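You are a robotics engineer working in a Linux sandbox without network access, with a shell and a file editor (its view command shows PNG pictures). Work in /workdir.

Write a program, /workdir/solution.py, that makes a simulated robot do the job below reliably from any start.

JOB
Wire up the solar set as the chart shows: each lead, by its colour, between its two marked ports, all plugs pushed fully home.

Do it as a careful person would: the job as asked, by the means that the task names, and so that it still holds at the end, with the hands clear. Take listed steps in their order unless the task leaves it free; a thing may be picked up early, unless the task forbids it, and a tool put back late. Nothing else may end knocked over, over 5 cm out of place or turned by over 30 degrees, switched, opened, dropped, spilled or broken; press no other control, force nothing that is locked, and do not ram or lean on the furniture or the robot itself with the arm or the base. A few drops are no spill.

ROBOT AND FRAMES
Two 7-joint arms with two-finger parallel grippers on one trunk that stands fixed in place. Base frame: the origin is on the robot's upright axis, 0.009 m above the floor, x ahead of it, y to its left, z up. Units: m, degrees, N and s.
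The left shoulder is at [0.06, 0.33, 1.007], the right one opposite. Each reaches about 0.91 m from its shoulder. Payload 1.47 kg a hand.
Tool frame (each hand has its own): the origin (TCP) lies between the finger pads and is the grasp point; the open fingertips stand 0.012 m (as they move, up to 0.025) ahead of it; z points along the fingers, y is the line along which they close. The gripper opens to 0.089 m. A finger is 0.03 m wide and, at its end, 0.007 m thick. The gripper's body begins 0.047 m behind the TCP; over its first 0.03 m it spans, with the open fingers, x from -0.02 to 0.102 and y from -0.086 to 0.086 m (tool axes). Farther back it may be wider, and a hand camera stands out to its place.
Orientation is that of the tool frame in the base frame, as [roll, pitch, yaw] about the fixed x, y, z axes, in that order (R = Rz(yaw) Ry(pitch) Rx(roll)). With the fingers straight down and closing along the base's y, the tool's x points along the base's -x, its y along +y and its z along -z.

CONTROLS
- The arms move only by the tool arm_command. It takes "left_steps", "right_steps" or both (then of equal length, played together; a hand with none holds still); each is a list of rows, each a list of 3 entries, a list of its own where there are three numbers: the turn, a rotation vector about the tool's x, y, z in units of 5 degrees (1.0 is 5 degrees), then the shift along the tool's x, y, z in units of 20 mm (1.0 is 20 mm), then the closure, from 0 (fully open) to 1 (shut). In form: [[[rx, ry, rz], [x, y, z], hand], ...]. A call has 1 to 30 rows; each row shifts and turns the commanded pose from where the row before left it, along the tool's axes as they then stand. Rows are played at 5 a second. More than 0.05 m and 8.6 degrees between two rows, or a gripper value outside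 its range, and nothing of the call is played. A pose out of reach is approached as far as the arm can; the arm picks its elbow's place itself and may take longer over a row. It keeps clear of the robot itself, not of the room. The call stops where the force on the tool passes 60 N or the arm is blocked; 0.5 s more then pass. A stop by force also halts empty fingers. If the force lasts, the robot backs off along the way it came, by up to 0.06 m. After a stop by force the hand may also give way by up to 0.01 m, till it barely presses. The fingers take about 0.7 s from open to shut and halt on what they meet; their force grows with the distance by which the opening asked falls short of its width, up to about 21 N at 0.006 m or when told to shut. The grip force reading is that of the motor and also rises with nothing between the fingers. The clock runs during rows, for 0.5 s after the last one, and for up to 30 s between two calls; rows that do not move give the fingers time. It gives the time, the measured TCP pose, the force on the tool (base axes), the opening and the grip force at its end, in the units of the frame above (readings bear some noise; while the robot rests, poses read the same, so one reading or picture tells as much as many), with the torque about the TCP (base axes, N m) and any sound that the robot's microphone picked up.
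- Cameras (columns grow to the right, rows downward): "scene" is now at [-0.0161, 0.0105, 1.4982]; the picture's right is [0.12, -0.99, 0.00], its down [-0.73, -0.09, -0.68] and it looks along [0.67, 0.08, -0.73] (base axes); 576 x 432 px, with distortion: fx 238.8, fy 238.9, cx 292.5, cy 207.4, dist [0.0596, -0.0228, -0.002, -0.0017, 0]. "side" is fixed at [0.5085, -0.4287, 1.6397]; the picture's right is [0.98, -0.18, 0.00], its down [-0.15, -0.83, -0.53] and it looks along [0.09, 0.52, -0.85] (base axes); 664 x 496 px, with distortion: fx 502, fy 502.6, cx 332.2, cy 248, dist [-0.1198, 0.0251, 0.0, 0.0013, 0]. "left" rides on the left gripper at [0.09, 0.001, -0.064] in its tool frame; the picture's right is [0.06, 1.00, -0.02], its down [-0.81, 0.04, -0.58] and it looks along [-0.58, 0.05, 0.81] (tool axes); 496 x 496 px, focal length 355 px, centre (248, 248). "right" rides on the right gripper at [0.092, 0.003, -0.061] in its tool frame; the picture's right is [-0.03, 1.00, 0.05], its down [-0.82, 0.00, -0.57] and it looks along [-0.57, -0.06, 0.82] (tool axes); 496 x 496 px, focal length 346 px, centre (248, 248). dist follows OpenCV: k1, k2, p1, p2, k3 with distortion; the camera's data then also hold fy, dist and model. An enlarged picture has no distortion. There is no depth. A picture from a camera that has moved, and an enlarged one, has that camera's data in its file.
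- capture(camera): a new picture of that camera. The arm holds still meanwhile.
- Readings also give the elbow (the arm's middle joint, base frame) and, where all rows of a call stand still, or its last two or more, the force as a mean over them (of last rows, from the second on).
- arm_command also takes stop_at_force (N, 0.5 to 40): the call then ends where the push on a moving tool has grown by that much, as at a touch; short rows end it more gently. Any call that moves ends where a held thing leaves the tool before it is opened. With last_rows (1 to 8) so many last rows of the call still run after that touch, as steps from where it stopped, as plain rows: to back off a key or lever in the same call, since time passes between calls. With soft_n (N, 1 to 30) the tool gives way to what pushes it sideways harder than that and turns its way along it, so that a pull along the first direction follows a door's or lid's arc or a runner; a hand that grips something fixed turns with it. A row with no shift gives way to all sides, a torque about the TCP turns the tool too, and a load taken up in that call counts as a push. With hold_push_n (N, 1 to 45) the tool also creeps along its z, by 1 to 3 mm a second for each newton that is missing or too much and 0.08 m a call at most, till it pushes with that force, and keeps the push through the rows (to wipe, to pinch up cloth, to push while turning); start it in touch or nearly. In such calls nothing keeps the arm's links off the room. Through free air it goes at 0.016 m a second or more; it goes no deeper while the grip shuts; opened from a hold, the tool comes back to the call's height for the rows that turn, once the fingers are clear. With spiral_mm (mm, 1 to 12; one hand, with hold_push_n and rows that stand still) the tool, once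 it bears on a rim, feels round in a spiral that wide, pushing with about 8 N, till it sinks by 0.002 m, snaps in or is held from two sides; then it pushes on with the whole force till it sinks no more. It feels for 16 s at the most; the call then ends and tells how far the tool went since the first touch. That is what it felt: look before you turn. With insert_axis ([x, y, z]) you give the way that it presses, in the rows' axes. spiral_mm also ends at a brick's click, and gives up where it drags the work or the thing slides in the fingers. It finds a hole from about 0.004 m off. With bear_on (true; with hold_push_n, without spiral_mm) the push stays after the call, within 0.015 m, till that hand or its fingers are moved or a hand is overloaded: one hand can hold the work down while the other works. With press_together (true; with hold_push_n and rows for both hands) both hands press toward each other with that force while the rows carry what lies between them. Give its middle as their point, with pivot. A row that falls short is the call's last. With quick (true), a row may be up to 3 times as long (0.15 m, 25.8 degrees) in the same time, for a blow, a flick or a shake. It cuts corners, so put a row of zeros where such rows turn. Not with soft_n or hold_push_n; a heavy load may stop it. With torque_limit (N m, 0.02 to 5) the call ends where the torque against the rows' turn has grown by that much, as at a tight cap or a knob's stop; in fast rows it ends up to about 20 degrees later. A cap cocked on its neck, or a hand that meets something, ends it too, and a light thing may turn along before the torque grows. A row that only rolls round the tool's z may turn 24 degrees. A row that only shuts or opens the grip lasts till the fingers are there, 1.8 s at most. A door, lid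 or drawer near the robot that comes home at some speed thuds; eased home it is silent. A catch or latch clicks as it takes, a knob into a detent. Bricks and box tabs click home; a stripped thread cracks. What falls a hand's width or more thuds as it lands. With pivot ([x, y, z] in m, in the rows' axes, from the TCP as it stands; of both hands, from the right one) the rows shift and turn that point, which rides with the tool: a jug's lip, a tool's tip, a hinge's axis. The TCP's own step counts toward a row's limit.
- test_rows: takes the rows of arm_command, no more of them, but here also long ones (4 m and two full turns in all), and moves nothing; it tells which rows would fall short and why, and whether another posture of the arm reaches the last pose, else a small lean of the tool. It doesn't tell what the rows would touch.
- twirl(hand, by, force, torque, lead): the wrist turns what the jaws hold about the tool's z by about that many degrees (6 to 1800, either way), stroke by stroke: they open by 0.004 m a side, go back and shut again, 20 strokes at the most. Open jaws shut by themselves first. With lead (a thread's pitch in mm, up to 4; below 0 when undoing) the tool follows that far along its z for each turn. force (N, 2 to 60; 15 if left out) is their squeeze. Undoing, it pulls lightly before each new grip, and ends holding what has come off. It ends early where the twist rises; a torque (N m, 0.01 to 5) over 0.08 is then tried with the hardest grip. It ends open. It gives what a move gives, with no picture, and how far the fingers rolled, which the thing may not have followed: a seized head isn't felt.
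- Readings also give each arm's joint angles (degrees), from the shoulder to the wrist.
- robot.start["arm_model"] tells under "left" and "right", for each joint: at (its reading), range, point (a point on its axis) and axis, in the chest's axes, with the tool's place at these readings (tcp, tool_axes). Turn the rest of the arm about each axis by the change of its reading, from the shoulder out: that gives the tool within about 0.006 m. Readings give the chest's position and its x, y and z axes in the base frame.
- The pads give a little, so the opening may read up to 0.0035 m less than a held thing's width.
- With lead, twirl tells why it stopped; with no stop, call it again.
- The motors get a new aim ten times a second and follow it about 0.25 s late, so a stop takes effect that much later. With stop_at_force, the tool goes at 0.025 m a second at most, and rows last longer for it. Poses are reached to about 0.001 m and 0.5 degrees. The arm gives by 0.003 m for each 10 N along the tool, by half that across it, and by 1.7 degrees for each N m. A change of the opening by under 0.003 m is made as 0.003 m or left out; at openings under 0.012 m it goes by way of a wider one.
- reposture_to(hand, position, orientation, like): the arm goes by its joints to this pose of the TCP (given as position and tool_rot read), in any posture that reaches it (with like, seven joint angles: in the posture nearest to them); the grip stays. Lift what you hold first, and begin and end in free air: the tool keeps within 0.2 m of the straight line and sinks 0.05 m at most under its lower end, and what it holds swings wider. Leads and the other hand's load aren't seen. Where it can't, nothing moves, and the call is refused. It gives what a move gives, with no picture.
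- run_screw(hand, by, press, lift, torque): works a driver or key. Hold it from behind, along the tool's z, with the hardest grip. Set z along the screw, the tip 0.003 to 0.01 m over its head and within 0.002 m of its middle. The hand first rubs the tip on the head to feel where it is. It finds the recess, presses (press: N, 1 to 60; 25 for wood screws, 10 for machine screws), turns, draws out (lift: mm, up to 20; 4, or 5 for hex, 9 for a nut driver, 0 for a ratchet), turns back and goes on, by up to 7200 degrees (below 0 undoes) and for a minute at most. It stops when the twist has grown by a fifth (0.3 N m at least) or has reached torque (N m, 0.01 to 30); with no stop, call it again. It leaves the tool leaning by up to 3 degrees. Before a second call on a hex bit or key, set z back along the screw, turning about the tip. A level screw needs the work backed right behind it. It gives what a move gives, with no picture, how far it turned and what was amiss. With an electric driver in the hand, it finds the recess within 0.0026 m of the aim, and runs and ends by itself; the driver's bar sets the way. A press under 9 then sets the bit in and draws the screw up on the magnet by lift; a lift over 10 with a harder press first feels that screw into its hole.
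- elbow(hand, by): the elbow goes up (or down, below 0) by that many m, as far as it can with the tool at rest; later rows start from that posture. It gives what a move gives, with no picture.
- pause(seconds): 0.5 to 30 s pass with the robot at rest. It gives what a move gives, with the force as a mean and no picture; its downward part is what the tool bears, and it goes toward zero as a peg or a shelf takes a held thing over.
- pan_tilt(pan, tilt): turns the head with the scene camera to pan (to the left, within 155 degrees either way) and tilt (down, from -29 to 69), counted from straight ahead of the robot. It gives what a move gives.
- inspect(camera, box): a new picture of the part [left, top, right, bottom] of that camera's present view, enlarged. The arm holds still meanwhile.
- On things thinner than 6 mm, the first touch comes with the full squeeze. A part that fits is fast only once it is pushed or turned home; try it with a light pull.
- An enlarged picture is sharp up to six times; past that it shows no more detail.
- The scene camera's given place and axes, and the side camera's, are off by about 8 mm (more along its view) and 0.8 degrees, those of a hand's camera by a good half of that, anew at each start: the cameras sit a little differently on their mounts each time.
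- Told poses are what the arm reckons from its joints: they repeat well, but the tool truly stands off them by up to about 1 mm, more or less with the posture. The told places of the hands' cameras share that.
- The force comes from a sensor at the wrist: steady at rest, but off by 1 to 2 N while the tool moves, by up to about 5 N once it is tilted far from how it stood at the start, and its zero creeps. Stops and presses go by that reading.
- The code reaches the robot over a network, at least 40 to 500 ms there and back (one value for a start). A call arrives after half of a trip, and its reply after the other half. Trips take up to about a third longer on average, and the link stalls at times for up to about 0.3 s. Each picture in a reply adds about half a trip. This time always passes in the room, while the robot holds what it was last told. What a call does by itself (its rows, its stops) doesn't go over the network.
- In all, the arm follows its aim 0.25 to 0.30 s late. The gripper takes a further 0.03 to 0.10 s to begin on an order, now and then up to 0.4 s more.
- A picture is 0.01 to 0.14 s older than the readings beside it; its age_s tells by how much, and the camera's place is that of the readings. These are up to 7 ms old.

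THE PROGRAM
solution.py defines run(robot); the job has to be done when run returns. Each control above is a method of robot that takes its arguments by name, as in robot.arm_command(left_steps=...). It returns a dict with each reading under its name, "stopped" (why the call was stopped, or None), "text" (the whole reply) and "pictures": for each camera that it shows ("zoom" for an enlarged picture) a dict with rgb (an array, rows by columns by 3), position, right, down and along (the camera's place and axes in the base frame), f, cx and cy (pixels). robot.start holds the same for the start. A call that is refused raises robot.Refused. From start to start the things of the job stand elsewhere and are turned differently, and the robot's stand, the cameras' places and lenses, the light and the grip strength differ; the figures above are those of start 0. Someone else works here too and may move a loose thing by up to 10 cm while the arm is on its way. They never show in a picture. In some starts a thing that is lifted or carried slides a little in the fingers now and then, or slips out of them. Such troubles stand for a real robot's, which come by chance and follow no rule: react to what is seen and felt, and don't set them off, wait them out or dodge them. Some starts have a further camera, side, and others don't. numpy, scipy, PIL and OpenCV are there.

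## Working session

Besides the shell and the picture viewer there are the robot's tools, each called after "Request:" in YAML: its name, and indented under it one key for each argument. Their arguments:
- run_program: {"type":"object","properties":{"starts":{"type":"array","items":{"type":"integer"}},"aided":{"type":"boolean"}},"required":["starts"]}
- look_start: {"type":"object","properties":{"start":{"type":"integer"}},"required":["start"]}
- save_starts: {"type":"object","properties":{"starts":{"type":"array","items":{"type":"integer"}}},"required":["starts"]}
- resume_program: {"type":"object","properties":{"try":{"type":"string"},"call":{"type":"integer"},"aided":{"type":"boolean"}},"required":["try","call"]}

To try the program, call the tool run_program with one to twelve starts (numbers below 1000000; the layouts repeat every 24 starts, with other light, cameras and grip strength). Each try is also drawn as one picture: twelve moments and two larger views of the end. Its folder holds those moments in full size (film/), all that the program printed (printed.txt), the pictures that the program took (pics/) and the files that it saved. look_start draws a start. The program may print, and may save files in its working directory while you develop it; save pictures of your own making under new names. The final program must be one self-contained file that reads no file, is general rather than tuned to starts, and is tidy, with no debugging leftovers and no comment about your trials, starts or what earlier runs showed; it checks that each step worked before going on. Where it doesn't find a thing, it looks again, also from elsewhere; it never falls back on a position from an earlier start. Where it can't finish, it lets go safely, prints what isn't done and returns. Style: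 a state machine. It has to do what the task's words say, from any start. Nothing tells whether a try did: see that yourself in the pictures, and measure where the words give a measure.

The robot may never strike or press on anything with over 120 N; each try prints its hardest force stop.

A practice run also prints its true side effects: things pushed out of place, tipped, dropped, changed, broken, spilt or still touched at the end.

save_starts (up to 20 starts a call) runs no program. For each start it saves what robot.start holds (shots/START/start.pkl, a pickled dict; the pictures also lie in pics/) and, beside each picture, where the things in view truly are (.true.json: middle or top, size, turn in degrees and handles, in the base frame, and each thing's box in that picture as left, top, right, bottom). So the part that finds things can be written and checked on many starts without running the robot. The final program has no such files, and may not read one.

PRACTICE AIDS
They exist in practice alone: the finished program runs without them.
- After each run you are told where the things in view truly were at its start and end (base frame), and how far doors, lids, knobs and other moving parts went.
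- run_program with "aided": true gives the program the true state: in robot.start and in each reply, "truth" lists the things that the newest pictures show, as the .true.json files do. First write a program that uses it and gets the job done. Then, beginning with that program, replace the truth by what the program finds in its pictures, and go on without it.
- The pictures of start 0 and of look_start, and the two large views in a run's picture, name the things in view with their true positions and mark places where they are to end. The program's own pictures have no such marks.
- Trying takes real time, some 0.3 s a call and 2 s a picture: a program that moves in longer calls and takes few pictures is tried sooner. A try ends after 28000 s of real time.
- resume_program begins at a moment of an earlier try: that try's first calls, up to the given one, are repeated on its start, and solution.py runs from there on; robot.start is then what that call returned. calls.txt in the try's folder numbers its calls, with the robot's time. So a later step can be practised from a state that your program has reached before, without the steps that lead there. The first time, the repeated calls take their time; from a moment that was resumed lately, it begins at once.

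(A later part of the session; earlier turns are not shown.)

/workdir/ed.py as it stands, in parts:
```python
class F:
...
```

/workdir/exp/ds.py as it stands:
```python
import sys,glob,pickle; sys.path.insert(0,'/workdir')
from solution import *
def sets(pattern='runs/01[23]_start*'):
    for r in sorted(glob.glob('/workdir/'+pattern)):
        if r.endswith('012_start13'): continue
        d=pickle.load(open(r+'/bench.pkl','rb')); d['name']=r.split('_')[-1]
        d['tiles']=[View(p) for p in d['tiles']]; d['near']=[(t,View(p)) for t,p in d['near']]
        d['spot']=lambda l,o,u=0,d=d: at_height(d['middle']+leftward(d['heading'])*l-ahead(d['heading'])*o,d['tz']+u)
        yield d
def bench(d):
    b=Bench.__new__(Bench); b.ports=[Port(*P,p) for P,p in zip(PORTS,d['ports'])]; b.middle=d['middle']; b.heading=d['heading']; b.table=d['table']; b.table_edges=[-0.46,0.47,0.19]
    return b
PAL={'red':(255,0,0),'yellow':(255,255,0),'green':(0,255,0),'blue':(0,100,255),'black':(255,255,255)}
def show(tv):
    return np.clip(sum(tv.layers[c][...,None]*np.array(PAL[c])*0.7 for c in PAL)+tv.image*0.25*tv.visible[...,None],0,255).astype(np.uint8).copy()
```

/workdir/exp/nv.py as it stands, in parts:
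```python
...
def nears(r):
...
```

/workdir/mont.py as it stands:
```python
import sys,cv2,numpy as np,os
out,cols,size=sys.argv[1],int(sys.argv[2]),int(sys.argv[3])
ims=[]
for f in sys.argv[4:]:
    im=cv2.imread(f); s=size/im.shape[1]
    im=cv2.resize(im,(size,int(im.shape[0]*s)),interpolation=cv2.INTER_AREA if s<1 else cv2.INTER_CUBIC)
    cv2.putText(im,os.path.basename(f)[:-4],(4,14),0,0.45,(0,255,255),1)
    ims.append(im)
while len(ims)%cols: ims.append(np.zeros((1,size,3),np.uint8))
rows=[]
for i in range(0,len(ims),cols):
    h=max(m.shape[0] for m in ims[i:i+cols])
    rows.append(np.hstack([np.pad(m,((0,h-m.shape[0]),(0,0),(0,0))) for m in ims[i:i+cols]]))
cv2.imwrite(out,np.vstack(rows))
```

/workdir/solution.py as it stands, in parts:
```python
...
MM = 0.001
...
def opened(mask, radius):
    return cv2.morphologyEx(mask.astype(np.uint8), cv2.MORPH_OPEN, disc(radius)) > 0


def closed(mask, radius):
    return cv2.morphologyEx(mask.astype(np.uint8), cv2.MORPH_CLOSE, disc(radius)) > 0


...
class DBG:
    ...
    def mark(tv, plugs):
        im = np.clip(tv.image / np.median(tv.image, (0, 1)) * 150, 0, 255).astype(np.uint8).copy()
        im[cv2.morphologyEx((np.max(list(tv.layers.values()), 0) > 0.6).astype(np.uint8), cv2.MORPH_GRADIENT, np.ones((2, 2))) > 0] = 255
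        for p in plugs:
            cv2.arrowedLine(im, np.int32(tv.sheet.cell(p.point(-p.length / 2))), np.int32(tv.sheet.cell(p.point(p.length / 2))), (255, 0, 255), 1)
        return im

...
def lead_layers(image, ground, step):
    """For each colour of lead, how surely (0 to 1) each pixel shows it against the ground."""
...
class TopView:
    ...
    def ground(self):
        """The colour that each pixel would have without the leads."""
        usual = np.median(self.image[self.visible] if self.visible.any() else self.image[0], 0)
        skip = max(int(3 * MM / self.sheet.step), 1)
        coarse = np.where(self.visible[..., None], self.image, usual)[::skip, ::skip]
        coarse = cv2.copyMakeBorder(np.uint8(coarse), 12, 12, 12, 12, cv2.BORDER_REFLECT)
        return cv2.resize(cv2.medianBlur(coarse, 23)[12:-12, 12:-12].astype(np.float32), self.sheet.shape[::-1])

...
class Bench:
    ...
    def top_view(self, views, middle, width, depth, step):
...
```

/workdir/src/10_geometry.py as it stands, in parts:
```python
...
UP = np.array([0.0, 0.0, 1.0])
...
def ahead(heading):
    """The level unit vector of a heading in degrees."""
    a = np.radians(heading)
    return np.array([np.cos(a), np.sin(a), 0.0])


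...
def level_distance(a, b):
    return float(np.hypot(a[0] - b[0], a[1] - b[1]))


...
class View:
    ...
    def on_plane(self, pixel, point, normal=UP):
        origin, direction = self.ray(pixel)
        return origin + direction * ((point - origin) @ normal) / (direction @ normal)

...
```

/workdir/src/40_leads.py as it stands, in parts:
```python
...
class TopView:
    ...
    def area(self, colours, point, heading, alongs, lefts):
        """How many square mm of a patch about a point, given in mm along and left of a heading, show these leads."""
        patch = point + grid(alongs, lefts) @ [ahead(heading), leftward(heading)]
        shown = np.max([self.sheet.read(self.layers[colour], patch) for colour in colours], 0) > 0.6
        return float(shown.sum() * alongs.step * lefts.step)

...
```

```bash
cd /workdir && cat src/30* src/32*; cat build.sh rep.sh seg.sh forces.sh ed.py pics.py; ls runs | tail -30; nproc
```

```text
# ---------------------------------------------------------------- finding the devices

WORK_HEIGHT = 0.78      # first guess for aiming the cameras; every real height is measured


def colour_blobs(view, hues):
    """Middles, at working height, of the solid patches of a range of hues."""
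    smooth = cv2.GaussianBlur(view.rgb.astype(np.float32), (0, 0), 1.0)
    bright = smooth[smooth.sum(-1) > np.percentile(smooth.sum(-1), 70)]
    hue, saturation = hue_and_saturation(smooth, np.median(bright, 0))
    mask = opened((hue > hues[0]) & (hue < hues[1]) & (saturation > hues[2]) & (smooth.max(-1) > 25), 2)
    _, _, stats, middles = cv2.connectedComponentsWithStats(mask.astype(np.uint8))
    blobs = []
    for stat, middle in zip(stats[1:], middles[1:]):
        if view.ray(middle)[1][2] < -0.3:
            point = view.on_plane(middle, UP * (WORK_HEIGHT + 0.015))
            area = stat[cv2.CC_STAT_AREA] * ((point - view.origin) @ view.axes[:, 2] / view.focal[0]) ** 2
            if 0.0008 < area < 0.03:
                blobs.append((point, area))
    return blobs


def guess_rows(view):
    """Likely (middle, heading) of the row of devices, from the controller, radio and lantern."""
    blues, yellows, greens = (colour_blobs(view, hues) for hues in
                              ((185, 265, 0.45), (20, 72, 0.5), (100, 185, 0.3)))
    guesses = []
    for partners, others, gap, other_gap in ((yellows, greens, 0.375, 0.475), (greens, yellows, 0.475, 0.375)):
        for (blue, blue_area), (partner, area) in itertools.product(blues, partners):
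            heading = heading_of(blue - partner) - 90
            middle = blue - leftward(heading) * 0.21 - ahead(heading) * 0.02
            third = blue - leftward(heading) * other_gap
            misfit = (abs(level_distance(blue, partner) - gap) / 0.03
                      + min([level_distance(other, third) / 0.03 for other, _ in others] + [3])
                      + abs(np.log(blue_area / 0.012)) + abs(np.log(area / 0.006)))
            if misfit < 8 and abs(wrap(heading - heading_of(middle))) < 50:
                guesses.append((misfit, at_height(middle, WORK_HEIGHT), heading))
    return [guess[1:] for guess in sorted(guesses, key=lambda guess: guess[0])][:2]


# Half width and half height of each kind of opening.
OPENINGS = {'round': (3.0 * MM, 3.0 * MM), 'usb_a': (6.4 * MM, 2.6 * MM), 'usb_c': (4.6 * MM, 1.6 * MM)}
# Device, marking and kind of every port of the set.
PORTS = [('SOLAR PANEL', 'OUT', 'round'), ('CHARGE CONTROLLER', 'SOLAR', 'round'),
         ('CHARGE CONTROLLER', 'BATTERY', 'round'), ('HOUSE BATTERY', 'CHARGE', 'round'),
         ('HOUSE BATTERY', 'FAN', 'round'), ('HOUSE BATTERY', 'LAMP', 'round'),
         ('HOUSE BATTERY', 'USB', 'usb_a'), ('WEATHER RADIO', 'POWER', 'usb_c'),
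         ('CAMP LANTERN', 'POWER', 'round'), ('CABIN FAN', 'POWER', 'round')]
COLOURS = ('yellow', 'red', 'blue', 'green', 'black')
HAND_CAMERA_DOUBT = np.array([4 * MM, 4 * MM, 7 * MM, 0.008, 0.008, 0.008])


@dataclass(eq=False)
class Port:
    device: str
    label: str
    kind: str
    point: np.ndarray
    colour: str = ''
    filled: bool = False                         # a plug is in it
    home: bool = False                           # and has been seen to be fully in
    attempts: int = 0
    plug_length: float = 0.0                     # of the body of the plug that is in it
    plugged_by: Arm = None
    sighting: tuple = ()                         # view and pixel in which the head saw it
    as_seen_by: dict = field(default_factory=dict)  # its place as each arm has measured it

    def __str__(self):
        return f'{self.device} {self.label}'


def word_pattern(ink):
    """A word's ink, cropped to its bounds and brought to one size, as a unit vector."""
    rows, cols = np.nonzero(ink > 0.45 * ink.max())
    if len(rows) < 12:
        return np.zeros(96 * 16)
    crop = ink[rows.min():rows.max() + 1, cols.min():cols.max() + 1].astype(np.float32)
    pattern = cv2.GaussianBlur(cv2.resize(crop, (96, 16), interpolation=cv2.INTER_AREA), (0, 0), 1.6, sigmaY=1.0)
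    pattern -= pattern.mean()
    return pattern.ravel() / (np.linalg.norm(pattern) + 1e-9)


def likeness(ink, word):
    """How well some ink, from 0 to 1, reads as a word."""
    page = Image.new('L', (700, 70))
    ImageDraw.Draw(page).text((8, 8), word, 255, ImageFont.load_default(44), stroke_width=1)
    return float(word_pattern(ink) @ word_pattern(np.asarray(page)))


def opening_outline(kind, margin, count=16):
    """Points (right, down) on the outline of an opening, widened by a margin."""
    angles = np.arange(count) * 2 * np.pi / count
    outline = np.stack([np.cos(angles), np.sin(angles)], 1)
    if kind != 'round':
        outline /= np.abs(outline).max(1, keepdims=True)
    return outline * (np.array(OPENINGS[kind]) + margin)


def opening_score(image, step, kind):
    """High where a dark opening of this kind has a lighter rim and a plain face around it."""
    light = cv2.GaussianBlur(np.log(image.mean(-1) + 12), (0, 0), 0.25 * MM / step)

    def on_outline(layer, margin):
        return np.array([cv2.warpAffine(layer, np.float32([[1, 0, -x], [0, 1, -y]]), layer.shape[::-1],
                                        borderMode=cv2.BORDER_REPLICATE)
                         for x, y in opening_outline(kind, margin) / step])

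    inside = np.maximum(np.sort(on_outline(light, -1.1 * MM), 0)[-4], light)
    rim = np.maximum(np.maximum(on_outline(light, 0.1 * MM), on_outline(light, 0.45 * MM)), on_outline(light, 0.8 * MM))
    face = on_outline(light, 3.0 * MM)
    return np.sort(rim, 0)[2] - inside - 2 * face.std(0)


def find_openings(views, middle, heading, height):
    """Likely openings in the upright plane of the faces, as (score, point, kind)."""
    sheet = Sheet(middle, -leftward(heading), -UP, 1.0, height, 0.6 * MM)
    image, seen = sheet.draw(views)
    scores = np.array([opening_score(image, sheet.step, kind) * seen for kind in OPENINGS])
    return [(value, sheet.point(col, row), list(OPENINGS)[scores[:, row, col].argmax()])
            for value, col, row in peaks(scores.max(0), 25, 0.03, 30)]


def line_of_openings(openings, eye, height):
    """Middle and heading of the level line at this height that holds most of the openings."""
    points = np.array([eye + (p - eye) * (height - eye[2]) / (p[2] - eye[2]) for _, p, _ in openings])
    best = np.zeros(len(points), bool)
    for a, b in itertools.combinations(points, 2):
        if level_distance(a, b) > 0.2:
            near = np.abs((points - a) @ np.cross(unit(b - a), UP)) < 4 * MM
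            best = near if near.sum() > best.sum() else best
    if best.sum() < 6:
        raise Setback('no row of ports in view')
    return fit_row(points[best])


def fit_row(points):
    """Middle of a row of ports, and the heading in which plugs go into them."""
    points = np.array(points)
    middle = points.mean(0)
    along = np.append(np.linalg.svd((points - middle)[:, :2])[2][0], 0.0)
    inward = np.cross(along, UP)
    spread = (points - middle) @ along
    return middle + along * (spread.min() + spread.max()) / 2, heading_of(inward * np.sign(inward @ middle))


def face_likeness(colour, device):
    """How well the colour of a face, against that of the whole row, suits a device."""
    red, green, blue = np.log(colour)
    if device == 'CAMP LANTERN':
        return float(np.clip((green - red) / 0.4, 0, 1))
    if device == 'WEATHER RADIO':
        return float(red - blue > 0.5)
    if device == 'CHARGE CONTROLLER':
        return float(blue - red > 0.5)
    neutral = np.ptp([red, green, blue]) < 0.5
    return float(neutral and (green > 0.05) == (device == 'CABIN FAN'))


def marking_over(views, point, heading):
    """The ink of the marking over an opening, and the colour of the face there."""
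    marking = Sheet(point + UP * 19.5 * MM, -leftward(heading), -UP, 46 * MM, 15 * MM, 0.4 * MM).draw(views)[0]
    light = marking.mean(-1)
    ink = max((cv2.morphologyEx(light, way, disc(5)) for way in (cv2.MORPH_TOPHAT, cv2.MORPH_BLACKHAT)),
              key=lambda layer: np.sum(layer * np.abs(light - np.median(light))))
    return ink, np.median(marking, (0, 1))


def name_ports(views, middle, heading):
    """All ports of the set, told apart by their markings, their shape and their device's colour."""
    middle, heading = line_of_openings(find_openings(views, middle, heading, 0.24), views[0].origin, middle[2])
    openings = find_openings(views, middle, heading, 0.03)
    if len(openings) < len(PORTS):
        raise Setback('not all ports are in view')
    right = -leftward(heading)
    usual = np.median(Sheet(middle - UP * 0.08, right, -UP, 0.7, 0.06, 4 * MM).draw(views)[0], (0, 1))
    fits = np.zeros((len(openings), len(PORTS)))
    for i, (value, point, kind) in enumerate(openings):
        ink, face = marking_over(views, point, heading)
        for j, (device, label, wanted) in enumerate(PORTS):
            fits[i, j] = (likeness(ink, label) + 0.3 * (kind == wanted) + min(value, 0.15)
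                          + 0.3 * face_likeness((face + 5) / (usual + 5), device))
    ports = []
    for j, i in zip(*linear_sum_assignment(fits.T, maximize=True)):
        DBG.log('port', PORTS[j], openings[i][0], (openings[i][1] - middle) @ right, (openings[i][1] - middle)[2], fits[i, j], np.sort(fits[i])[-2])  # DBG
        if fits[i, j] < 0.85:
            raise Setback(f'the port {PORTS[j][1]} was not made out')
        point = openings[i][1]
        view = min(views, key=lambda v: np.abs(v.project(point) / v.size - 0.5).max())
        ports.append(Port(*PORTS[j], point, sighting=(view, view.project(point))))
    return ports


def sight_port(view, port, guess, heading, doubt):
    """The pixel of the port's middle in a close view, sought within `doubt` of a guess, or None."""
    right = -leftward(heading)
    sheet = Sheet(guess, right, -UP, 2 * doubt + 24 * MM, 3 * doubt + 16 * MM, 0.3 * MM)
    image, seen = sheet.draw([view])
    light = cv2.GaussianBlur(np.log(image.mean(-1) + 12), (0, 0), 1.5)
    detail = np.abs(light - cv2.GaussianBlur(light, (0, 0), 4))
    around = np.vstack([opening_outline(port.kind, margin * MM, 32) for margin in range(3, 9)]) @ [right, -UP]
    found = []
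    for value, col, row in peaks(opening_score(image, sheet.step, port.kind) * seen, 41, 0.08, 6):
        point = sheet.point(col, row)
        clutter = sheet.read(detail, point + around).mean()   # tells a letter O from an opening
        DBG.cands.append((port.label, value, clutter, *((point - guess) @ np.array([right, UP]).T)))  # DBG
        if clutter < 0.015 + 0.02 * value:
            marked = likeness(marking_over([view], point, heading)[0], port.label) - 0.5 if doubt > 0.015 else 0
            found.append((min(value, 0.5) + 2 * marked - 5 * clutter, point))
    value, point = max(found, key=lambda item: item[0], default=(0, None))
    if value < 0.05:
        return None
    close = Sheet(point, right, -UP, *(2 * np.array(OPENINGS[port.kind]) + 6 * MM), 0.08 * MM)
    image, seen = close.draw([view])
    if not seen.all():
        return None
    slopes = np.gradient(cv2.GaussianBlur(image.mean(-1), (0, 0), 2))
    symmetry = -sum(fftconvolve(slope, slope) for slope in slopes)
    row, col = np.unravel_index(symmetry.argmax(), symmetry.shape)
    return view.project(close.point(col / 2, row / 2))


def sight_miss(view, pixel, point, fix):
    """By how many metres a camera with this fix sees the point beside the pixel."""
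    view.correct(fix)
    return (view.project(point) - pixel) / view.focal * np.linalg.norm(point - view.origin)


def adjust_camera(sightings):
    """The fix of a hand's camera and the ports' places that best explain all (port, view, pixel)."""
    ports = list(dict.fromkeys(port for port, _, _ in sightings))
    guesses = np.array([port.point for port in ports])

    def misfit(values):
        shifts = values[6:].reshape(-1, 3)
        misses = [sight_miss(view, pixel, (guesses + shifts)[ports.index(port)], values[:6]) / (0.2 * MM)
                  for port, view, pixel in sightings]
        return np.concatenate([*misses, values[:6] / HAND_CAMERA_DOUBT, shifts.ravel() / 0.05])

    rough = least_squares(misfit, np.zeros(6 + guesses.size), x_scale=MM, max_nfev=8)
    fit = least_squares(misfit, rough.x, x_scale=MM, loss='soft_l1', f_scale=2, max_nfev=20)
    misses = np.linalg.norm(misfit(fit.x)[:2 * len(sightings)].reshape(-1, 2), axis=1) * 0.2 * MM
    return fit.x[:6], dict(zip(ports, guesses + fit.x[6:].reshape(-1, 3))), misses


# ---------------------------------------------------------------- reading the chart

def chart_boxes(view):
    """Corners (clockwise from top left) of the chart's framed boxes, in rows of two."""
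    light = cv2.resize(view.rgb.mean(-1).astype(np.float32), None, fx=2, fy=2, interpolation=cv2.INTER_CUBIC)
    light = cv2.GaussianBlur(light, (0, 0), 1.0)
    paper = cv2.blur(cv2.morphologyEx(light, cv2.MORPH_CLOSE, disc(7)), (9, 9))
    for share in (0.85, 0.9, 0.8, 0.93):
        boxes = []
        count, labels, stats, _ = cv2.connectedComponentsWithStats(np.uint8(light > share * paper), connectivity=4)
        for label in range(1, count):
            if 0.003 < stats[label, cv2.CC_STAT_AREA] / light.size < 0.05:
                points = np.argwhere(labels == label)[:, ::-1].astype(np.float32)
                hull = cv2.convexHull(points)
                corners = points[[np.argmax(points @ way) for way in ((-1, -1), (1, -1), (1, 1), (-1, 1))]]
                width, height = np.linalg.norm(corners[[1, 3]] - corners[0], axis=1)
                if cv2.contourArea(corners) > 0.88 * cv2.contourArea(hull) and 2 * height < width < 5 * height:
                    boxes.append(corners / 2 - 0.25)
        if len(boxes) == 2 * len(COLOURS):
            boxes.sort(key=lambda box: box[:, 0].mean())
            return list(zip(*(sorted(column, key=lambda box: box[:, 1].mean())
                              for column in (boxes[:len(COLOURS)], boxes[len(COLOURS):]))))
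    raise Setback('the chart was not made out')


def chart_ink(view, corners):
    """The ink inside four corners of the chart, redrawn upright."""
    warp = cv2.getPerspectiveTransform(np.float32(corners), np.float32([[0, 0], [239, 0], [239, 79], [0, 79]]))
    light = cv2.warpPerspective(view.rgb.max(-1).astype(np.float32), warp, (240, 80), flags=cv2.INTER_CUBIC)
    return np.clip(1 - light / np.percentile(light, 75), 0, 1)


def read_chart(view, ports):
    """Gives each port the colour of the lead that the chart shows for it."""
    port_fits, colour_fits = [], []
    for left, right in chart_boxes(view):
        for box in (left, right):
            ink = chart_ink(view, box)[4:-2, 3:-3]
            split = 24 + int(np.argmin(ink[24:40].sum(1)))
            port_fits.append([likeness(ink[:split], port.device) + likeness(ink[split:], port.label) for port in ports])
        lift = (left[1] - left[2]) * 0.1
        ink = chart_ink(view, np.array([left[1], right[0], right[3], left[2]]) + lift)[:, 36:-36]
        split = 38 + int(np.argmin(ink[38:56].sum(1)))
        colour_fits.append([likeness(ink[:split], colour.upper()) for colour in COLOURS])
    port_fits, colour_fits = np.array(port_fits), np.array(colour_fits)
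    boxes, named = linear_sum_assignment(port_fits, maximize=True)
    rows, colours = linear_sum_assignment(colour_fits, maximize=True)
    DBG.log('chart', named, colours, (port_fits[boxes, named]).round(2), (port_fits[boxes, named] - np.sort(port_fits, 1)[:, -2]).round(2), colour_fits[rows, colours].round(2), np.sort(colour_fits, 1)[:, -2].round(2))  # DBG
    if port_fits[boxes, named].min() < 0.6 or colour_fits[rows, colours].min() < 0.4:
        raise Setback('the chart was not legible')
    for box, index in zip(boxes, named):
        ports[index].colour = COLOURS[colours[box // 2]]

cd /workdir; cat src/10*.py src/dbg.py src/[2-7]*.py > solution.py; python3 -c "import solution" 2>&1 | tail -5
# usage: sh rep.sh 015  -> compact report
for r in /workdir/runs/$1_start*; do echo "== $(basename $r) $(grep END $r/log.txt | tr -d ',' ) drags $(grep -c '>> drag' $r/log.txt) presses $(grep -c pressed $r/log.txt)"; grep -e SETBACK -e STOP -e MSG $r/log.txt | cut -c1-${2:-130} | head -${3:-12}; done
# usage: sh seg.sh 017_start0 t0 t1 [width]
awk -F'[][]' -v a=$2 -v b=$3 '$2+0>=a && $2+0<=b' /workdir/runs/$1/log.txt | grep -v -e '>> [cnmsrp]' -e adjust | cut -c1-${4:-140}
for r in /workdir/runs/$1_start*; do echo -n "$(basename $r): "; python3 - $r <<'P'
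import sys,re
cur='';out=[]
for l in open(sys.argv[1]+'/log.txt'):
    if '>> take_plug' in l: cur=l.split("'")[1].split()[1][:3]+l.split("'")[1].split()[-1][:1]
    m=re.search(r'\] push \[(.*?)\] (.*)',l)
    if m: out.append('%s %.0f%s'%(cur,sum(float(x)**2 for x in m[1].split())**.5,'' if 'snap' in m[2] else '!'))
print(', '.join(out))
P
done
class F:
    def __init__(s,n):
        import glob; s.p=glob.glob('/workdir/src/%s*.py'%n)[0]; s.s=open(s.p).read()
    def __enter__(s): return s
    def __exit__(s,*a):
        if a[0] is None: open(s.p,'w').write(s.s)
    def r(s,a,b):
        assert s.s.count(a)==1,(s.s.count(a),a[:70]); s.s=s.s.replace(a,b)
    def span(s,a,b,new):
        i=s.s.index(a); j=s.s.index(b,i) if b else len(s.s); s.s=s.s[:i]+new+s.s[j:]
# usage: python3 pics.py 017_start0 t0 t1 [kind] -> file names of debug pictures between two surveys' times
import sys,re,glob
r,a,b=sys.argv[1],float(sys.argv[2]),float(sys.argv[3]); k=sys.argv[4] if len(sys.argv)>4 else ''
P=[(float(m[1]),int(m[2])) for m in re.finditer(r'\[(\d+)\] pic (\d+)',open(f'/workdir/runs/{r}/log.txt').read())]
lo=max([n for t,n in P if t<=a],default=1); hi=min([n for t,n in P if t>=b],default=999)
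print(' '.join(f for f in sorted(glob.glob(f'/workdir/runs/{r}/d*{k}.jpg')) if lo<=int(f.split('/d')[-1][:3])<=hi))
010_start11
010_start13
010_start18
010_start19
011_start0
011_start13
011_start5
012_start0
012_start13
012_start5
013_start1
013_start13
013_start18
013_start2
013_start3
013_start4
013_start6
013_start7
013_start8
014_start6
015_start0
015_start13
015_start18
015_start5
016_start0
017_start0
017_start13
017_start18
017_start5
018_start13
2
```

```bash
cd /workdir && cat exp/nv.py exp/n2.py exp/tv.py exp/plan.py; ls runs/017_start13 | head -20; ls runs/017_start13/pics | wc -l; cat runs/018_start13/steps.txt | head -70
```

```text
import sys,glob,pickle,json,os; sys.path.insert(0,'/workdir')
from solution import *
def bench_of(r):
    d=pickle.load(open(r+'/ports.pkl','rb'))
    b=Bench.__new__(Bench); b.ports=[Port(*P,p[2]) for P,p in zip(PORTS,d['ports'])]; b.middle,b.heading=fit_row([p.point for p in b.ports])
    b.table=np.median([p.point[2] for p in b.ports])-PORT_RISE; b.table_edges=[-0.47,0.48,0.195]; b.obstacles=b.boxes(); return b
def nears(r):
    b=bench_of(r)
    for f in sorted(glob.glob(r+'/pics/*zoom*.json')):
        if 'true' in f: continue
        j=json.load(open(f))
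        if not 0.2<j['position'][2]-b.table<0.37: continue
        j['rgb']=cv2.imread(f[:-5]+'.png')[...,::-1]; v=View(j)
        o,d=v.ray(v.size/2)
        if d[2]>-0.95: continue
        yield f,b,v,v.on_plane(v.size/2,UP*(b.table+0.007))
if __name__=='__main__':
    ims=[]
    for r in sorted(glob.glob('/workdir/runs/015*')):
        seen=[]
        for f,b,v,c in nears(r):
            if any(np.linalg.norm(c-s)<0.012 for s in seen): continue
            tv=b.top_view([v],c,0.12,0.12,0.35*MM)
            if tv.layers['black'].sum()<800: continue
            seen.append(c); P=tv.plugs('black'); tv.layers={'black':tv.layers['black']}
            im=cv2.resize(DBG.mark(tv,P),(187,187),interpolation=cv2.INTER_AREA)
            cv2.putText(im,' '.join('%.2f/%.0f'%(p.score,p.width*1000) for p in P),(2,180),0,0.45,(255,255,0),1); ims.append(im)
    print(len(ims)); ims=ims[24:32]+ims[68:76]; ims+=[ims[0]*0]*(-len(ims)%8)
    cv2.imwrite('/tmp/m.png',np.vstack([np.hstack(ims[i:i+8]) for i in range(0,len(ims),8)])[...,::-1])
from nv import *
for r in sorted(glob.glob('/workdir/runs/01[57]*')):
    out=[]
    for f,b,v,c in nears(r):
        c=v.on_plane(v.size/2,UP*(b.table+0.04))
        for p in b.ports[6:8]:
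            if level_distance(c,p.point-ahead(b.heading)*0.027)<0.011:
                tv=b.top_view([v],c,0.12,0.12,0.35*MM); g=tv.image.mean(-1)
                pl=Plug('black',c,b.heading,1,0)
                rd=lambda a,l: np.median(tv.sheet.read(g,pl.point(np.array(a)*MM,np.array(l)*MM)))
                out.append('%.2f/%.2f/%d'%(rd([-4,-6,-8,-10],[0]*4)/min(rd([-4,-6,-8,-10],[s]*4) for s in (7,-7)),rd([-4,-6,-8,-10],[0]*4)/tv.ground().mean(-1)[171,171],tv.area(['black'],c,b.heading,range(-2,14),range(-4,5))))
    print(r[-10:],*out[:12])
import sys,time; sys.path.insert(0,'/workdir/exp')
from ds import *
ims=[];E=[];N=[];K=[];KN=[]
for d in sets():
    b=bench(d); b.obstacles=b.boxes(); t0=time.process_time()
    b.table_edges=b.find_table_edges(d["tiles"]); tv=b.top_view(d["tiles"],b.spot(0,0.09,0.005),1.1,0.28,1*MM)
    im=show(tv)
    for c in COLOURS:
        T=[t for t in d['truth'] if t['name']==c+' plug']
        P=tv.plugs(c)
        for t in T:
            m=[p for p in P if level_distance(p.middle,t['centre'])<0.012]
            if not m: print('miss',d['name'],c,b.out_of(np.array(t['centre'])).round(3)); continue
            p=m[0]; P.remove(p); e=p.middle-t['centre']; h=t['yaw']+90
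            E.append([e@ahead(h)*1000,e@leftward(h)*1000,wrap(p.heading-h),p.score])
            if c=='black': K.append((round(t['size'][0]*1000),round(p.width*1000,1)))
            cv2.arrowedLine(im,np.int32(tv.sheet.cell(p.middle)),np.int32(tv.sheet.cell(p.point(0.03))),(255,0,255),1)
        for p in P: print('false',d['name'],c,p.score,b.left_of(p.middle),b.out_of(p.middle))
        cv2.polylines(im,[np.int32(tv.sheet.cell(tv.cord(c)))],False,(0,255,255),1)
    ims.append(cv2.resize(im,None,fx=.7,fy=.7,interpolation=cv2.INTER_AREA)); t1=time.process_time()
    for t,v in d['near']:
        c=np.array(t['centre']); tv=b.top_view([v],c,0.14,0.14,0.35*MM)
        m=[p for p in tv.plugs(t['name'].split()[0]) if level_distance(p.middle,c)<0.012]
        if not m: print('near miss',d['name'],t['name']); continue
        p=m[0]; e=p.middle-c; h=t['yaw']+90
        N.append([e@ahead(h)*1000,e@leftward(h)*1000,wrap(p.heading-h),p.score,p.width*1000-t['size'][0]*1000,p.length/t['size'][2]])
        if p.colour=='black': KN.append((round(t['size'][0]*1000),round(p.width*1000,1)))
np.set_printoptions(precision=2,suppress=True,legacy='1.25')
print(t1-t0,time.process_time()-t1)
for A in (E,N): print(len(A)); print(np.percentile(A,[0,5,50,95,100],axis=0))
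print(sorted(K)); print(sorted(KN))
ims=ims[1:3]+ims[5:6]+ims[9:10]
cv2.imwrite('v/a1.png',np.vstack([np.hstack(ims[i:i+2]) for i in range(0,len(ims),2)])[...,::-1])
import sys,time; sys.path.insert(0,'/workdir/exp')
from ds import *
import solution
class R:
    Refused=KeyError
solution.DBG.log=staticmethod(lambda *a: print(str(a)[:420]) if a[0]=='choose' else 0); solution.DBG.survey=staticmethod(lambda w:0)
for d in list(sets())[:int(sys.argv[1])]:
    r=R(); r.start=pickle.load(open('/workdir/shots/%s/start.pkl'%d['name'][5:],'rb'))
    w=Wiring(r); b=w.bench; o=bench(d); b.ports,b.middle,b.heading,b.table,b.table_edges=o.ports,o.middle,o.heading,o.table,o.table_edges; b.obstacles=b.boxes()
    for p,c in zip(b.ports,'yellow yellow red red blue green black black green blue'.split()): p.colour=c
    t=time.process_time()
    w.take_stock(b.top_view(d["tiles"],b.spot(0,0.09,0.005),1.1,0.28,1*MM))()
    print(d['name'],round(time.process_time()-t,1))
    b.ports[0].filled=True; w.take_stock(w.view)
calls.txt
d001_survey.jpg
d002_near.jpg
d003_survey.jpg
d004_near.jpg
d005_near.jpg
d006_survey.jpg
d007_near.jpg
d008_near.jpg
d009_survey.jpg
d010_near.jpg
d011_survey.jpg
d012_near.jpg
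d013_near.jpg
d014_survey.jpg
d015_near.jpg
d016_near.jpg
d017_survey.jpg
d018_near.jpg
d019_near.jpg
732
before [ 19.  -0. -22.] -97.0 90
[585] [673.8 143.9 790. ] [3.8 0.1 1.3] [-7.  1.  1.] []
[586] [673.9 143.8 790.1] [6.6 0.2 1.2] [-13.   2.   4.] []
[587] [673.9 143.7 790.1] [9.6 0.3 1.2] [-23.   5.   7.] []
[588] [673.8 143.9 789.9] [12.8  0.2  1.4] [-29.   6.   9.] []
[589] [673.9 143.6 789.8] [14.4  0.4  1.7] [-31.   7.  10.] []
[590] [674.  143.5 789.8] [16.2  0.7  1.9] [-34.   7.  10.] []
[592] [674.5 143.1 789.6] [17.5  1.3  2.3] [-38.   8.  11.] []
[592] [674.6 143.  789.1] [19.1  2.   3.2] [-42.   8.  11.] []
[594] [683.1 144.7 788.9] [12.5  1.   4.2] [-28.   6.   6.] ['heard: snap']
after [ 18.   0. -22.] -97.0 92
before [ 18.  -0. -22.] -97.0 92
[603] [674.8 143.8 791.9] [2.5 0.3 1.1] [-4.  0.  0.] []
[604] [676.  143.9 790.6] [4.3 0.2 2.4] [-8.  1.  0.] []
[606] [677.7 144.6 789.6] [ 5.7 -0.5  3.4] [-11.   3.  -0.] []
[607] [678.4 144.1 789.6] [ 7.9 -0.6  4.2] [-16.   4.   1.] []
[608] [679.  144.6 789.4] [10.4 -1.3  5.2] [-20.   6.   1.] []
[609] [683.3 144.5 789.4] [ 9.1 -1.8  6.2] [-18.   5.  -1.] ['heard: snap']
after [ 18.   0. -22.] -97.0 92
before [ 17.   0. -22.] -97.0 91
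[620] [675.7 144.1 788.8] [2.  0.2 0.4] [-3.  1.  0.] []
[621] [676.  144.  788.8] [4.7 0.4 0.4] [-9.  2.  2.] []
[622] [675.9 143.8 788.6] [7.8 0.5 0.6] [-16.   4.   5.] []
[623] [676.1 144.2 788.8] [10.6  0.2  0.6] [-25.   6.   8.] []
[624] [676.2 143.9 788.8] [13.5  0.4  0.6] [-31.   7.   9.] []
[625] [676.1 143.6 788.1] [15.5  0.7  1.3] [-33.   8.   9.] []
[626] [676.3 143.4 787.7] [17.   1.2  2.2] [-36.   8.   9.] []
[627] [681.1 144.2 787.3] [14.   0.9  3.5] [-28.   7.   7.] []
[628] [681.3 144.1 787.5] [15.6  0.8  4.5] [-32.   7.   6.] []
[629] [681.6 144.3 787.7] [17.1  0.5  5.3] [-34.   8.   7.] []
[630] [682.2 144.1 787.5] [18.3  0.5  6.4] [-35.   9.   6.] []
[632] [682.6 143.9 787.5] [19.8  0.5  7.5] [-38.   9.   6.] []
[633] [682.6 144.1 787.5] [21.5  0.3  8.5] [-41.  10.   6.] []
[634] [683.5 144.3 787.8] [22.4 -0.   9.2] [-43.  11.   5.] ['heard: snap']
after [ 16.   0. -22.] -96.0 95
```

View /workdir/start0/pics/000_scene.png

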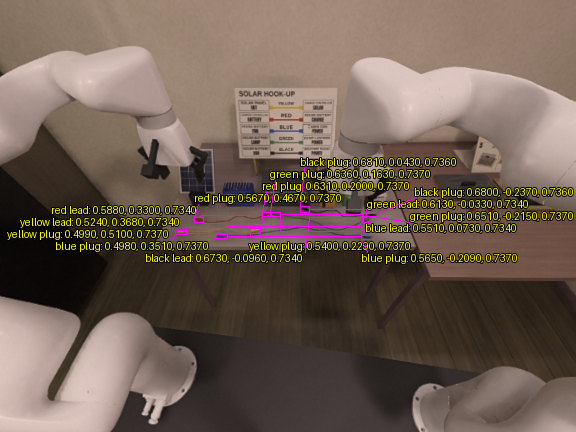

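```bash
cd /workdir && grep -v -e adjust runs/018_start13/log.txt | tail -22 | cut -c1-170; for r in runs/017_start13 runs/017_start0; do echo $r; grep -e 'TRUE carried' -e 'pushed' -e '>> take_plug' -e '\] push ' -e 'TRUE left' $r/log.txt | cut -c1-110 | head -60; done
```

```text
[594] push [-29.1   9.6   5.2] ['heard: snap']
[599] MSG left ['heard: pop'] [0.6786 0.0666 0.7904] [1.2 0.5 1.6] 0.0119
[610] push [-20.5   8.7  -0.5] ['heard: snap']
[614] MSG left ['heard: pop'] [0.6774 0.0667 0.7904] [0.9 0.6 1.8] 0.0119
[635] push [-42.6  16.4   5.6] ['heard: snap']
[640] MSG left ['heard: pop'] [0.6773 0.0657 0.7903] [1.2 0.7 1.6] 0.0119
runs/017_start13
[152] >> take_plug ('HOUSE BATTERY LAMP', 'right')
[173] TRUE carried [-13.1   0.    0.2] yaw 0 tilt 88 
[188] push [-25.4  -2.    4. ] ['heard: snap']
[190] pushed -1.1124 ['heard: snap']
[195] TRUE left [-13.4   0.2  -0.4] yaw -0 tilt 88 
[214] >> take_plug ('CAMP LANTERN POWER', 'right')
[237] TRUE carried [-13.5  -0.4  -1.4] yaw -0 tilt 90 
[255] push [-33.6   2.2   4.8] ['heard: snap']
[257] pushed -2.1381 ['heard: snap']
[262] TRUE left [-13.5   0.2  -1.5] yaw -0 tilt 92 
[318] >> take_plug ('HOUSE BATTERY USB', 'right')
[340] TRUE carried [-13.7   0.6  -0.8] yaw -0 tilt 90 
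[354] push [-22.1  -2.6   5.1] ['heard: snap']
[356] pushed -0.7891 ['heard: snap']
[360] TRUE left [-12.6   0.7  -0.5] yaw -1 tilt 91 
[370] >> take_plug ('WEATHER RADIO POWER', 'right')
[395] TRUE carried [-14.2  -0.   -0.9] yaw 1 tilt 90 
[405] push [-16.9  -0.7   4.8] ['heard: snap']
[406] pushed -0.2439 ['heard: snap']
[410] TRUE left [-14.5   0.6  -1.2] yaw -0 tilt 92 
[419] >> take_plug ('CABIN FAN POWER', 'right')
[445] TRUE carried [-13.1  -0.6  -1.3] yaw -0 tilt 90 
[461] push [-29.3   2.7   4.5] ['heard: snap']
[463] pushed -2.1573 ['heard: snap']
[468] TRUE left [-13.6   0.7  -1.1] yaw -0 tilt 92 
[486] >> take_plug ('HOUSE BATTERY FAN', 'right')
[510] TRUE carried [-13.6  -0.1  -0.3] yaw 1 tilt 90 
[526] push [-25.3  -3.1   4.3] ['heard: snap']
[527] pushed -0.7144 ['heard: snap']
[532] TRUE left [-13.1   0.4  -0.2] yaw -0 tilt 90 
[551] >> take_plug ('HOUSE BATTERY CHARGE', 'left')
[572] TRUE carried [-12.4  -0.8  -0.3] yaw -0 tilt 90 
[589] push [-5.6  2.2  1.9] ['heard: snap']
[590] pushed -1.8389 ['heard: snap']
[595] TRUE left [-12.2   0.2   0.3] yaw -0 tilt 91 
[604] >> take_plug ('SOLAR PANEL OUT', 'left')
[632] TRUE carried [-12.5   0.8  -0.1] yaw 2 tilt 87 
[648] push [-33.6   3.3   7.1] ['heard: snap']
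[650] pushed -2.419 ['heard: snap']
[654] TRUE left [-12.4   0.1   0.4] yaw -0 tilt 89 
[675] >> take_plug ('CHARGE CONTROLLER BATTERY', 'left')
[698] TRUE carried [-12.4   0.5  -0.2] yaw 0 tilt 90 
[714] push [-32.6   7.1   6. ] ['heard: snap']
[715] pushed -1.0229 ['heard: snap']
[720] TRUE left [-12.9  -0.    0.1] yaw 1 tilt 90 
[738] >> take_plug ('CHARGE CONTROLLER SOLAR', 'left')
[782] >> take_plug ('CHARGE CONTROLLER SOLAR', 'left')
[811] TRUE carried [-12.8  -0.9  -1. ] yaw -0 tilt 90 
[828] push [-45.    4.8   7.4] []
[830] pushed -0.3233 []
[836] TRUE left [-16.5   0.3  -2.5] yaw -1 tilt 99 
[857] push [-46.9   4.3   8.4] []
[885] push [-46.3   4.2  10.2] []
[923] >> take_plug ('CHARGE CONTROLLER SOLAR', 'left')
[946] TRUE carried [-13.3   0.1   0.6] yaw -0 tilt 90 
[959] push [-23.8   3.    6.4] ['heard: snap']
[961] pushed -0.3919 ['heard: snap']
[965] TRUE left [-12.4  -0.2   0.5] yaw -0 tilt 91 
runs/017_start0
[195] >> take_plug ('HOUSE BATTERY USB', 'right')
[220] TRUE carried [-13.3  -0.5  -0.4] yaw 1 tilt 90 
[236] push [-18.7  -7.1   3.7] ['heard: snap']
[238] pushed -0.7223 ['heard: snap']
[243] TRUE left [-13.3  -0.2  -0.6] yaw -0 tilt 90 
[308] >> take_plug ('HOUSE BATTERY CHARGE', 'left')
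[333] TRUE carried [-14.   -1.3  -0.7] yaw -1 tilt 90 
[346] push [-19.3  -1.6   4.1] ['heard: snap']
[347] pushed -0.9617 ['heard: snap']
[352] TRUE left [-13.3  -0.2  -0.7] yaw -1 tilt 90 
[376] >> take_plug ('CAMP LANTERN POWER', 'right')
[401] TRUE carried [-12.7  -0.2   0.2] yaw -1 tilt 90 
[418] push [-23.1  -5.8   6.6] ['heard: snap']
[420] pushed -0.9058 ['heard: snap']
[425] TRUE left [-13.   -0.4  -0.6] yaw -1 tilt 90 
[448] >> take_plug ('HOUSE BATTERY LAMP', 'left')
[472] TRUE carried [-13.8  -0.7  -0.3] yaw 1 tilt 92 
[489] push [-20.9   1.4   5.7] ['heard: snap']
[491] pushed -0.7512 ['heard: snap']
[496] TRUE left [-13.7  -0.4  -1.2] yaw 0 tilt 91 
[521] >> take_plug ('WEATHER RADIO POWER', 'left')
[534] >> take_plug ('SOLAR PANEL OUT', 'left')
[565] TRUE carried [-14.   -1.   -0.8] yaw -0 tilt 93 
[581] push [-19.7  -1.3   5.4] ['heard: snap']
[582] pushed 0.0829 ['heard: snap']
[587] TRUE left [-13.   -0.8  -0.6] yaw 0 tilt 92 
[613] >> take_plug ('CHARGE CONTROLLER BATTERY', 'left')
[640] TRUE carried [-13.9  -0.3  -0.2] yaw 1 tilt 90 
[656] push [-18.8  -1.1   5.4] ['heard: snap']
[657] pushed -0.8984 ['heard: snap']
[662] TRUE left [-13.1  -0.2  -0.1] yaw 0 tilt 89 
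[687] >> take_plug ('CHARGE CONTROLLER SOLAR', 'left')
[738] >> take_plug ('CHARGE CONTROLLER SOLAR', 'left')
[781] >> take_plug ('CHARGE CONTROLLER SOLAR', 'left')
[824] >> take_plug ('CHARGE CONTROLLER SOLAR', 'left')
[867] >> take_plug ('CHARGE CONTROLLER SOLAR', 'left')
[898] TRUE carried [-14.1  -0.4  -1.4] yaw -1 tilt 90 
[911] push [-23.6  -3.3   8.1] []
[913] pushed 7.2074 []
[932] push [-23.7  -3.8   3.2] ['heard: snap']
[934] pushed -0.6435 ['heard: snap']
[938] TRUE left [-13.2   0.2  -0.1] yaw -1 tilt 90 
[950] >> take_plug ('CABIN FAN POWER', 'right')
[1021] >> take_plug ('HOUSE BATTERY FAN', 'left')
[1053] TRUE carried [-13.8   0.5  -0.9] yaw 1 tilt 90 
[1070] push [-22.1   1.5   4.7] ['heard: snap']
[1072] pushed -0.6489 ['heard: snap']
[1077] TRUE left [-13.7  -1.1  -1.2] yaw 1 tilt 90 
[1128] >> take_plug ('WEATHER RADIO POWER', 'left')
[1162] TRUE carried [-15.3   0.2  -1.2] yaw 0 tilt 93 
[1176] push [-20.5   1.8   3.7] ['heard: snap']
[1178] pushed -0.5572 ['heard: snap']
[1183] TRUE left [-15.7  -0.7  -1.9] yaw 0 tilt 92 
[1232] >> take_plug ('CABIN FAN POWER', 'right')
[1264] TRUE carried [-13.6  -0.8  -0.4] yaw -1 tilt 90 
[1278] push [-20.   -3.1   6. ] ['heard: snap']
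[1280] pushed -0.801 ['heard: snap']
[1285] TRUE left [-13.3   0.1  -0.8] yaw -1 tilt 90 
```

```bash
cd /workdir && cp solution.py /tmp/old_solution.py && python3 - <<'E'
from ed import F
with F('40') as f:
    f.r("""    core = opened((brightness < 0.4 + 0.12 * step / MM) & plain, MM / step)
""","""    dark = (brightness < 0.4 + 0.12 * step / MM) | closed(sharp, 1.5 * MM / step) & (brightness < 0.54)
    core = opened(dark & plain, MM / step)
""")
E
sh build.sh; cat > exp/n3.py <<'E'
from nv import *
import importlib.util, solution
sp=importlib.util.spec_from_file_location('old','/tmp/old_solution.py'); old=importlib.util.module_from_spec(sp); sys.modules['old']=old; sp.loader.exec_module(old)
ims=[];n=0
for r in sorted(glob.glob('/workdir/runs/017*')):
    for f,b,v,c in nears(r):
        tv=b.top_view([v],c,0.12,0.12,0.35*MM); n+=1
        o=old.lead_layers(tv.image,tv.ground(),tv.sheet.step)['black']*tv.visible; nw=tv.layers['black']
        d=np.abs(o-nw).sum()*.35**2
        if d>40:
            tv.layers={'b':nw}; a=DBG.mark(tv,[]); a[cv2.morphologyEx((o>0.6).astype(np.uint8), cv2.MORPH_GRADIENT, np.ones((2, 2))) > 0]=(255,0,255)
            ims.append((d,cv2.resize(a,(187,187),interpolation=cv2.INTER_AREA)))
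print(n,len(ims)); ims=[i for d,i in sorted(ims,key=lambda x:-x[0])][:24]; ims+=[ims[0]*0]*(-len(ims)%8)
cv2.imwrite('/tmp/m.png',np.vstack([np.hstack(ims[i:i+8]) for i in range(0,len(ims),8)])[...,::-1])
E
cd exp; python3 n3.py 2>&1 | tail
```

```text
191 13
```

View /tmp/m.png

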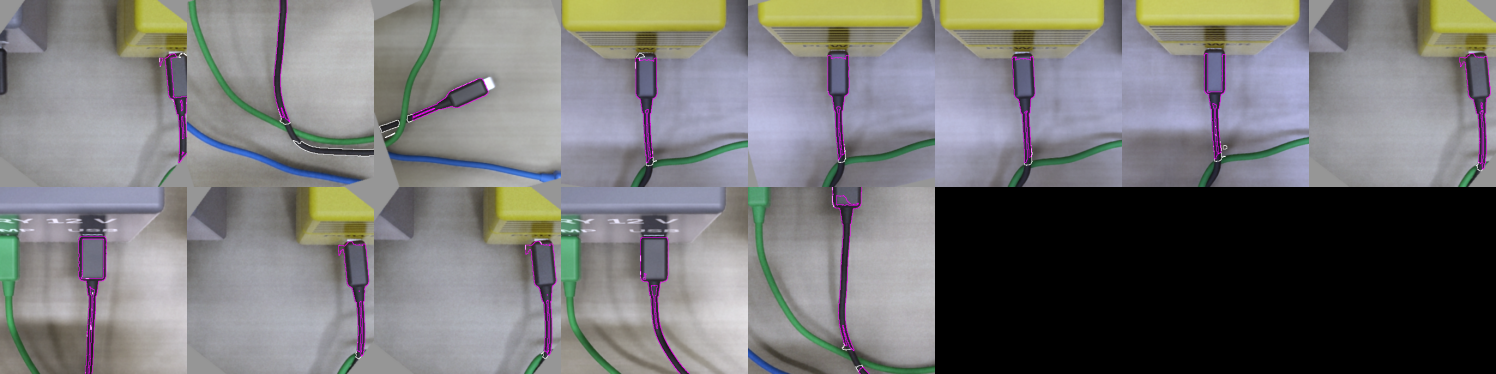

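```bash
cd /workdir/exp; python3 n2.py 2>&1 | tail; python3 tv.py 2>&1 | tail -22 | cut -c1-200
```

```text
015_start0 1.02/0.98/39 0.45/0.38/140 3.70/1.16/76 1.24/1.01/92
15_start13
15_start18 2.68/1.12/0 0.38/0.37/144 0.99/0.97/0 0.41/0.39/1 0.82/0.46/144 0.50/0.39/0
015_start5 0.35/0.33/138 0.35/0.32/139 0.44/0.33/144
017_start0 0.23/0.25/141 0.44/0.46/85 0.43/0.38/139 0.32/0.34/143
17_start13 1.08/1.03/116 0.75/0.65/116 2.69/1.00/94 0.32/0.30/119 1.00/0.99/37 0.49/0.46/139 0.43/0.42/81 0.44/0.44/30 0.43/0.43/35 0.69/0.60/104 0.31/0.29/125
17_start18 0.39/0.39/140 0.41/0.37/143 1.03/1.16/41 0.40/0.40/140 0.41/0.37/143
017_start5 0.32/0.32/141 0.29/0.32/141 0.35/0.34/137 0.31/0.32/142
0.7611562370000016 0.8761209819999998
110
[[-5.77 -2.5  -4.43  0.74]
 [-3.02 -1.74 -2.88  0.89]
 [-0.24  0.06 -0.16  1.  ]
 [ 1.92  2.2   2.13  1.  ]
 [ 3.09  3.06  9.7   1.  ]]
103
[[-2.45 -2.02 -2.65  0.94 -1.84  0.56]
 [-1.44 -1.2  -0.93  1.   -1.41  0.57]
 [-0.08 -0.05 -0.09  1.   -0.15  0.6 ]
 [ 1.26  1.26  0.52  1.    1.01  0.62]
 [ 2.35  1.47  2.44  1.    1.21  0.63]]
[(12, 10.6), (12, 10.6), (12, 11.0), (13, 10.6), (13, 11.0), (13, 11.8), (13, 11.9), (13, 11.9), (13, 12.2), (14, 12.4), (14, 13.4), (16, 13.7), (16, 14.0), (16, 14.3), (16, 14.4), (16, 14.6), (16, 14
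[(12, 10.4), (12, 10.7), (13, 11.3), (13, 11.4), (13, 11.9), (13, 12.0), (13, 12.0), (13, 12.0), (14, 12.5), (14, 13.0), (16, 14.6), (16, 14.6), (16, 14.7), (16, 14.7), (16, 15.0), (16, 15.1), (16, 15
```

```bash
cd /workdir/exp; cat > n4.py <<'E'
from nv import *
ims=[]
for r in sorted(glob.glob('/workdir/runs/01[57]*')):
    for f,b,v,c in nears(r):
        c=v.on_plane(v.size/2,UP*(b.table+0.04))
        for p in b.ports[6:8]:
            if level_distance(c,p.point-ahead(b.heading)*0.027)<0.004:
                tv=b.top_view([v],c,0.12,0.12,0.35*MM)
                a=tv.area(['black'],c,b.heading,range(-2,14),range(-4,5))
                if a<100:
                    print(f,a); tv.layers={'b':tv.layers['black']}; im=DBG.mark(tv,[]); im[~tv.visible]//=2; ims.append(im[60:300,60:280])
cv2.imwrite('/tmp/m.png',np.hstack(ims[:7])[...,::-1])
E
python3 n4.py 2>&1 | tail
```

```text
/workdir/runs/015_start0/pics/863_zoom.json 76.0
/workdir/runs/015_start0/pics/924_zoom.json 92.0
/workdir/runs/017_start0/pics/1009_zoom.json 85.0
/workdir/runs/017_start18/pics/302_zoom.json 41.0
```

View /tmp/m.png

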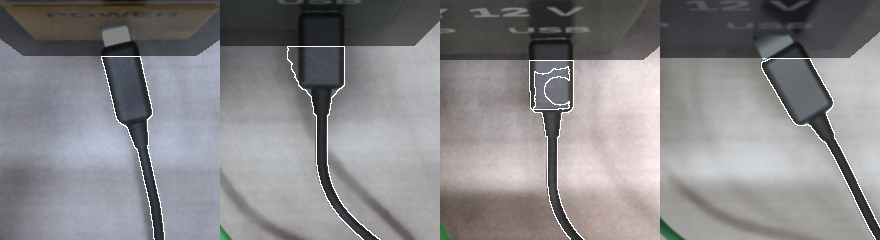

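```bash
cd /workdir; python3 mont.py /tmp/m.png 1 1100 $(ls runs/017_start5/d*survey.jpg | head -1) $(ls runs/017_start5/d*survey.jpg | tail -1); grep choose runs/017_start5/log.txt | cut -c1-260 | head -5
```

```text
[72] >> choose 
[72] choose [('yellow', 'SOLAR', 'r', 2, -1.0), ('yellow', 'SOLAR', 'r', 10, 0.3), ('yellow', 'SOLAR', 'r', 44, 6.9), ('yellow', 'OUT', 'r', 'T', 3.7), ('red', 'CHARGE', 'r', 'T', 5.6), ('red', 'BATTERY', 'r', 'T', 3.6), ('blue', 'FAN', 'r', 'T', 4.7), ('green
[107] >> choose 
[107] choose [('yellow', 'SOLAR', 'r', 2, -1.0), ('yellow', 'SOLAR', 'r', 10, 0.3), ('yellow', 'SOLAR', 'r', 44, 4.5), ('yellow', 'OUT', 'r', 'T', 3.7), ('red', 'CHARGE', 'r', 'T', 5.7), ('red', 'BATTERY', 'r', 'T', 3.6), ('blue', 'FAN', 'r', 'T', 4.6), ('gree
[146] >> choose 
```

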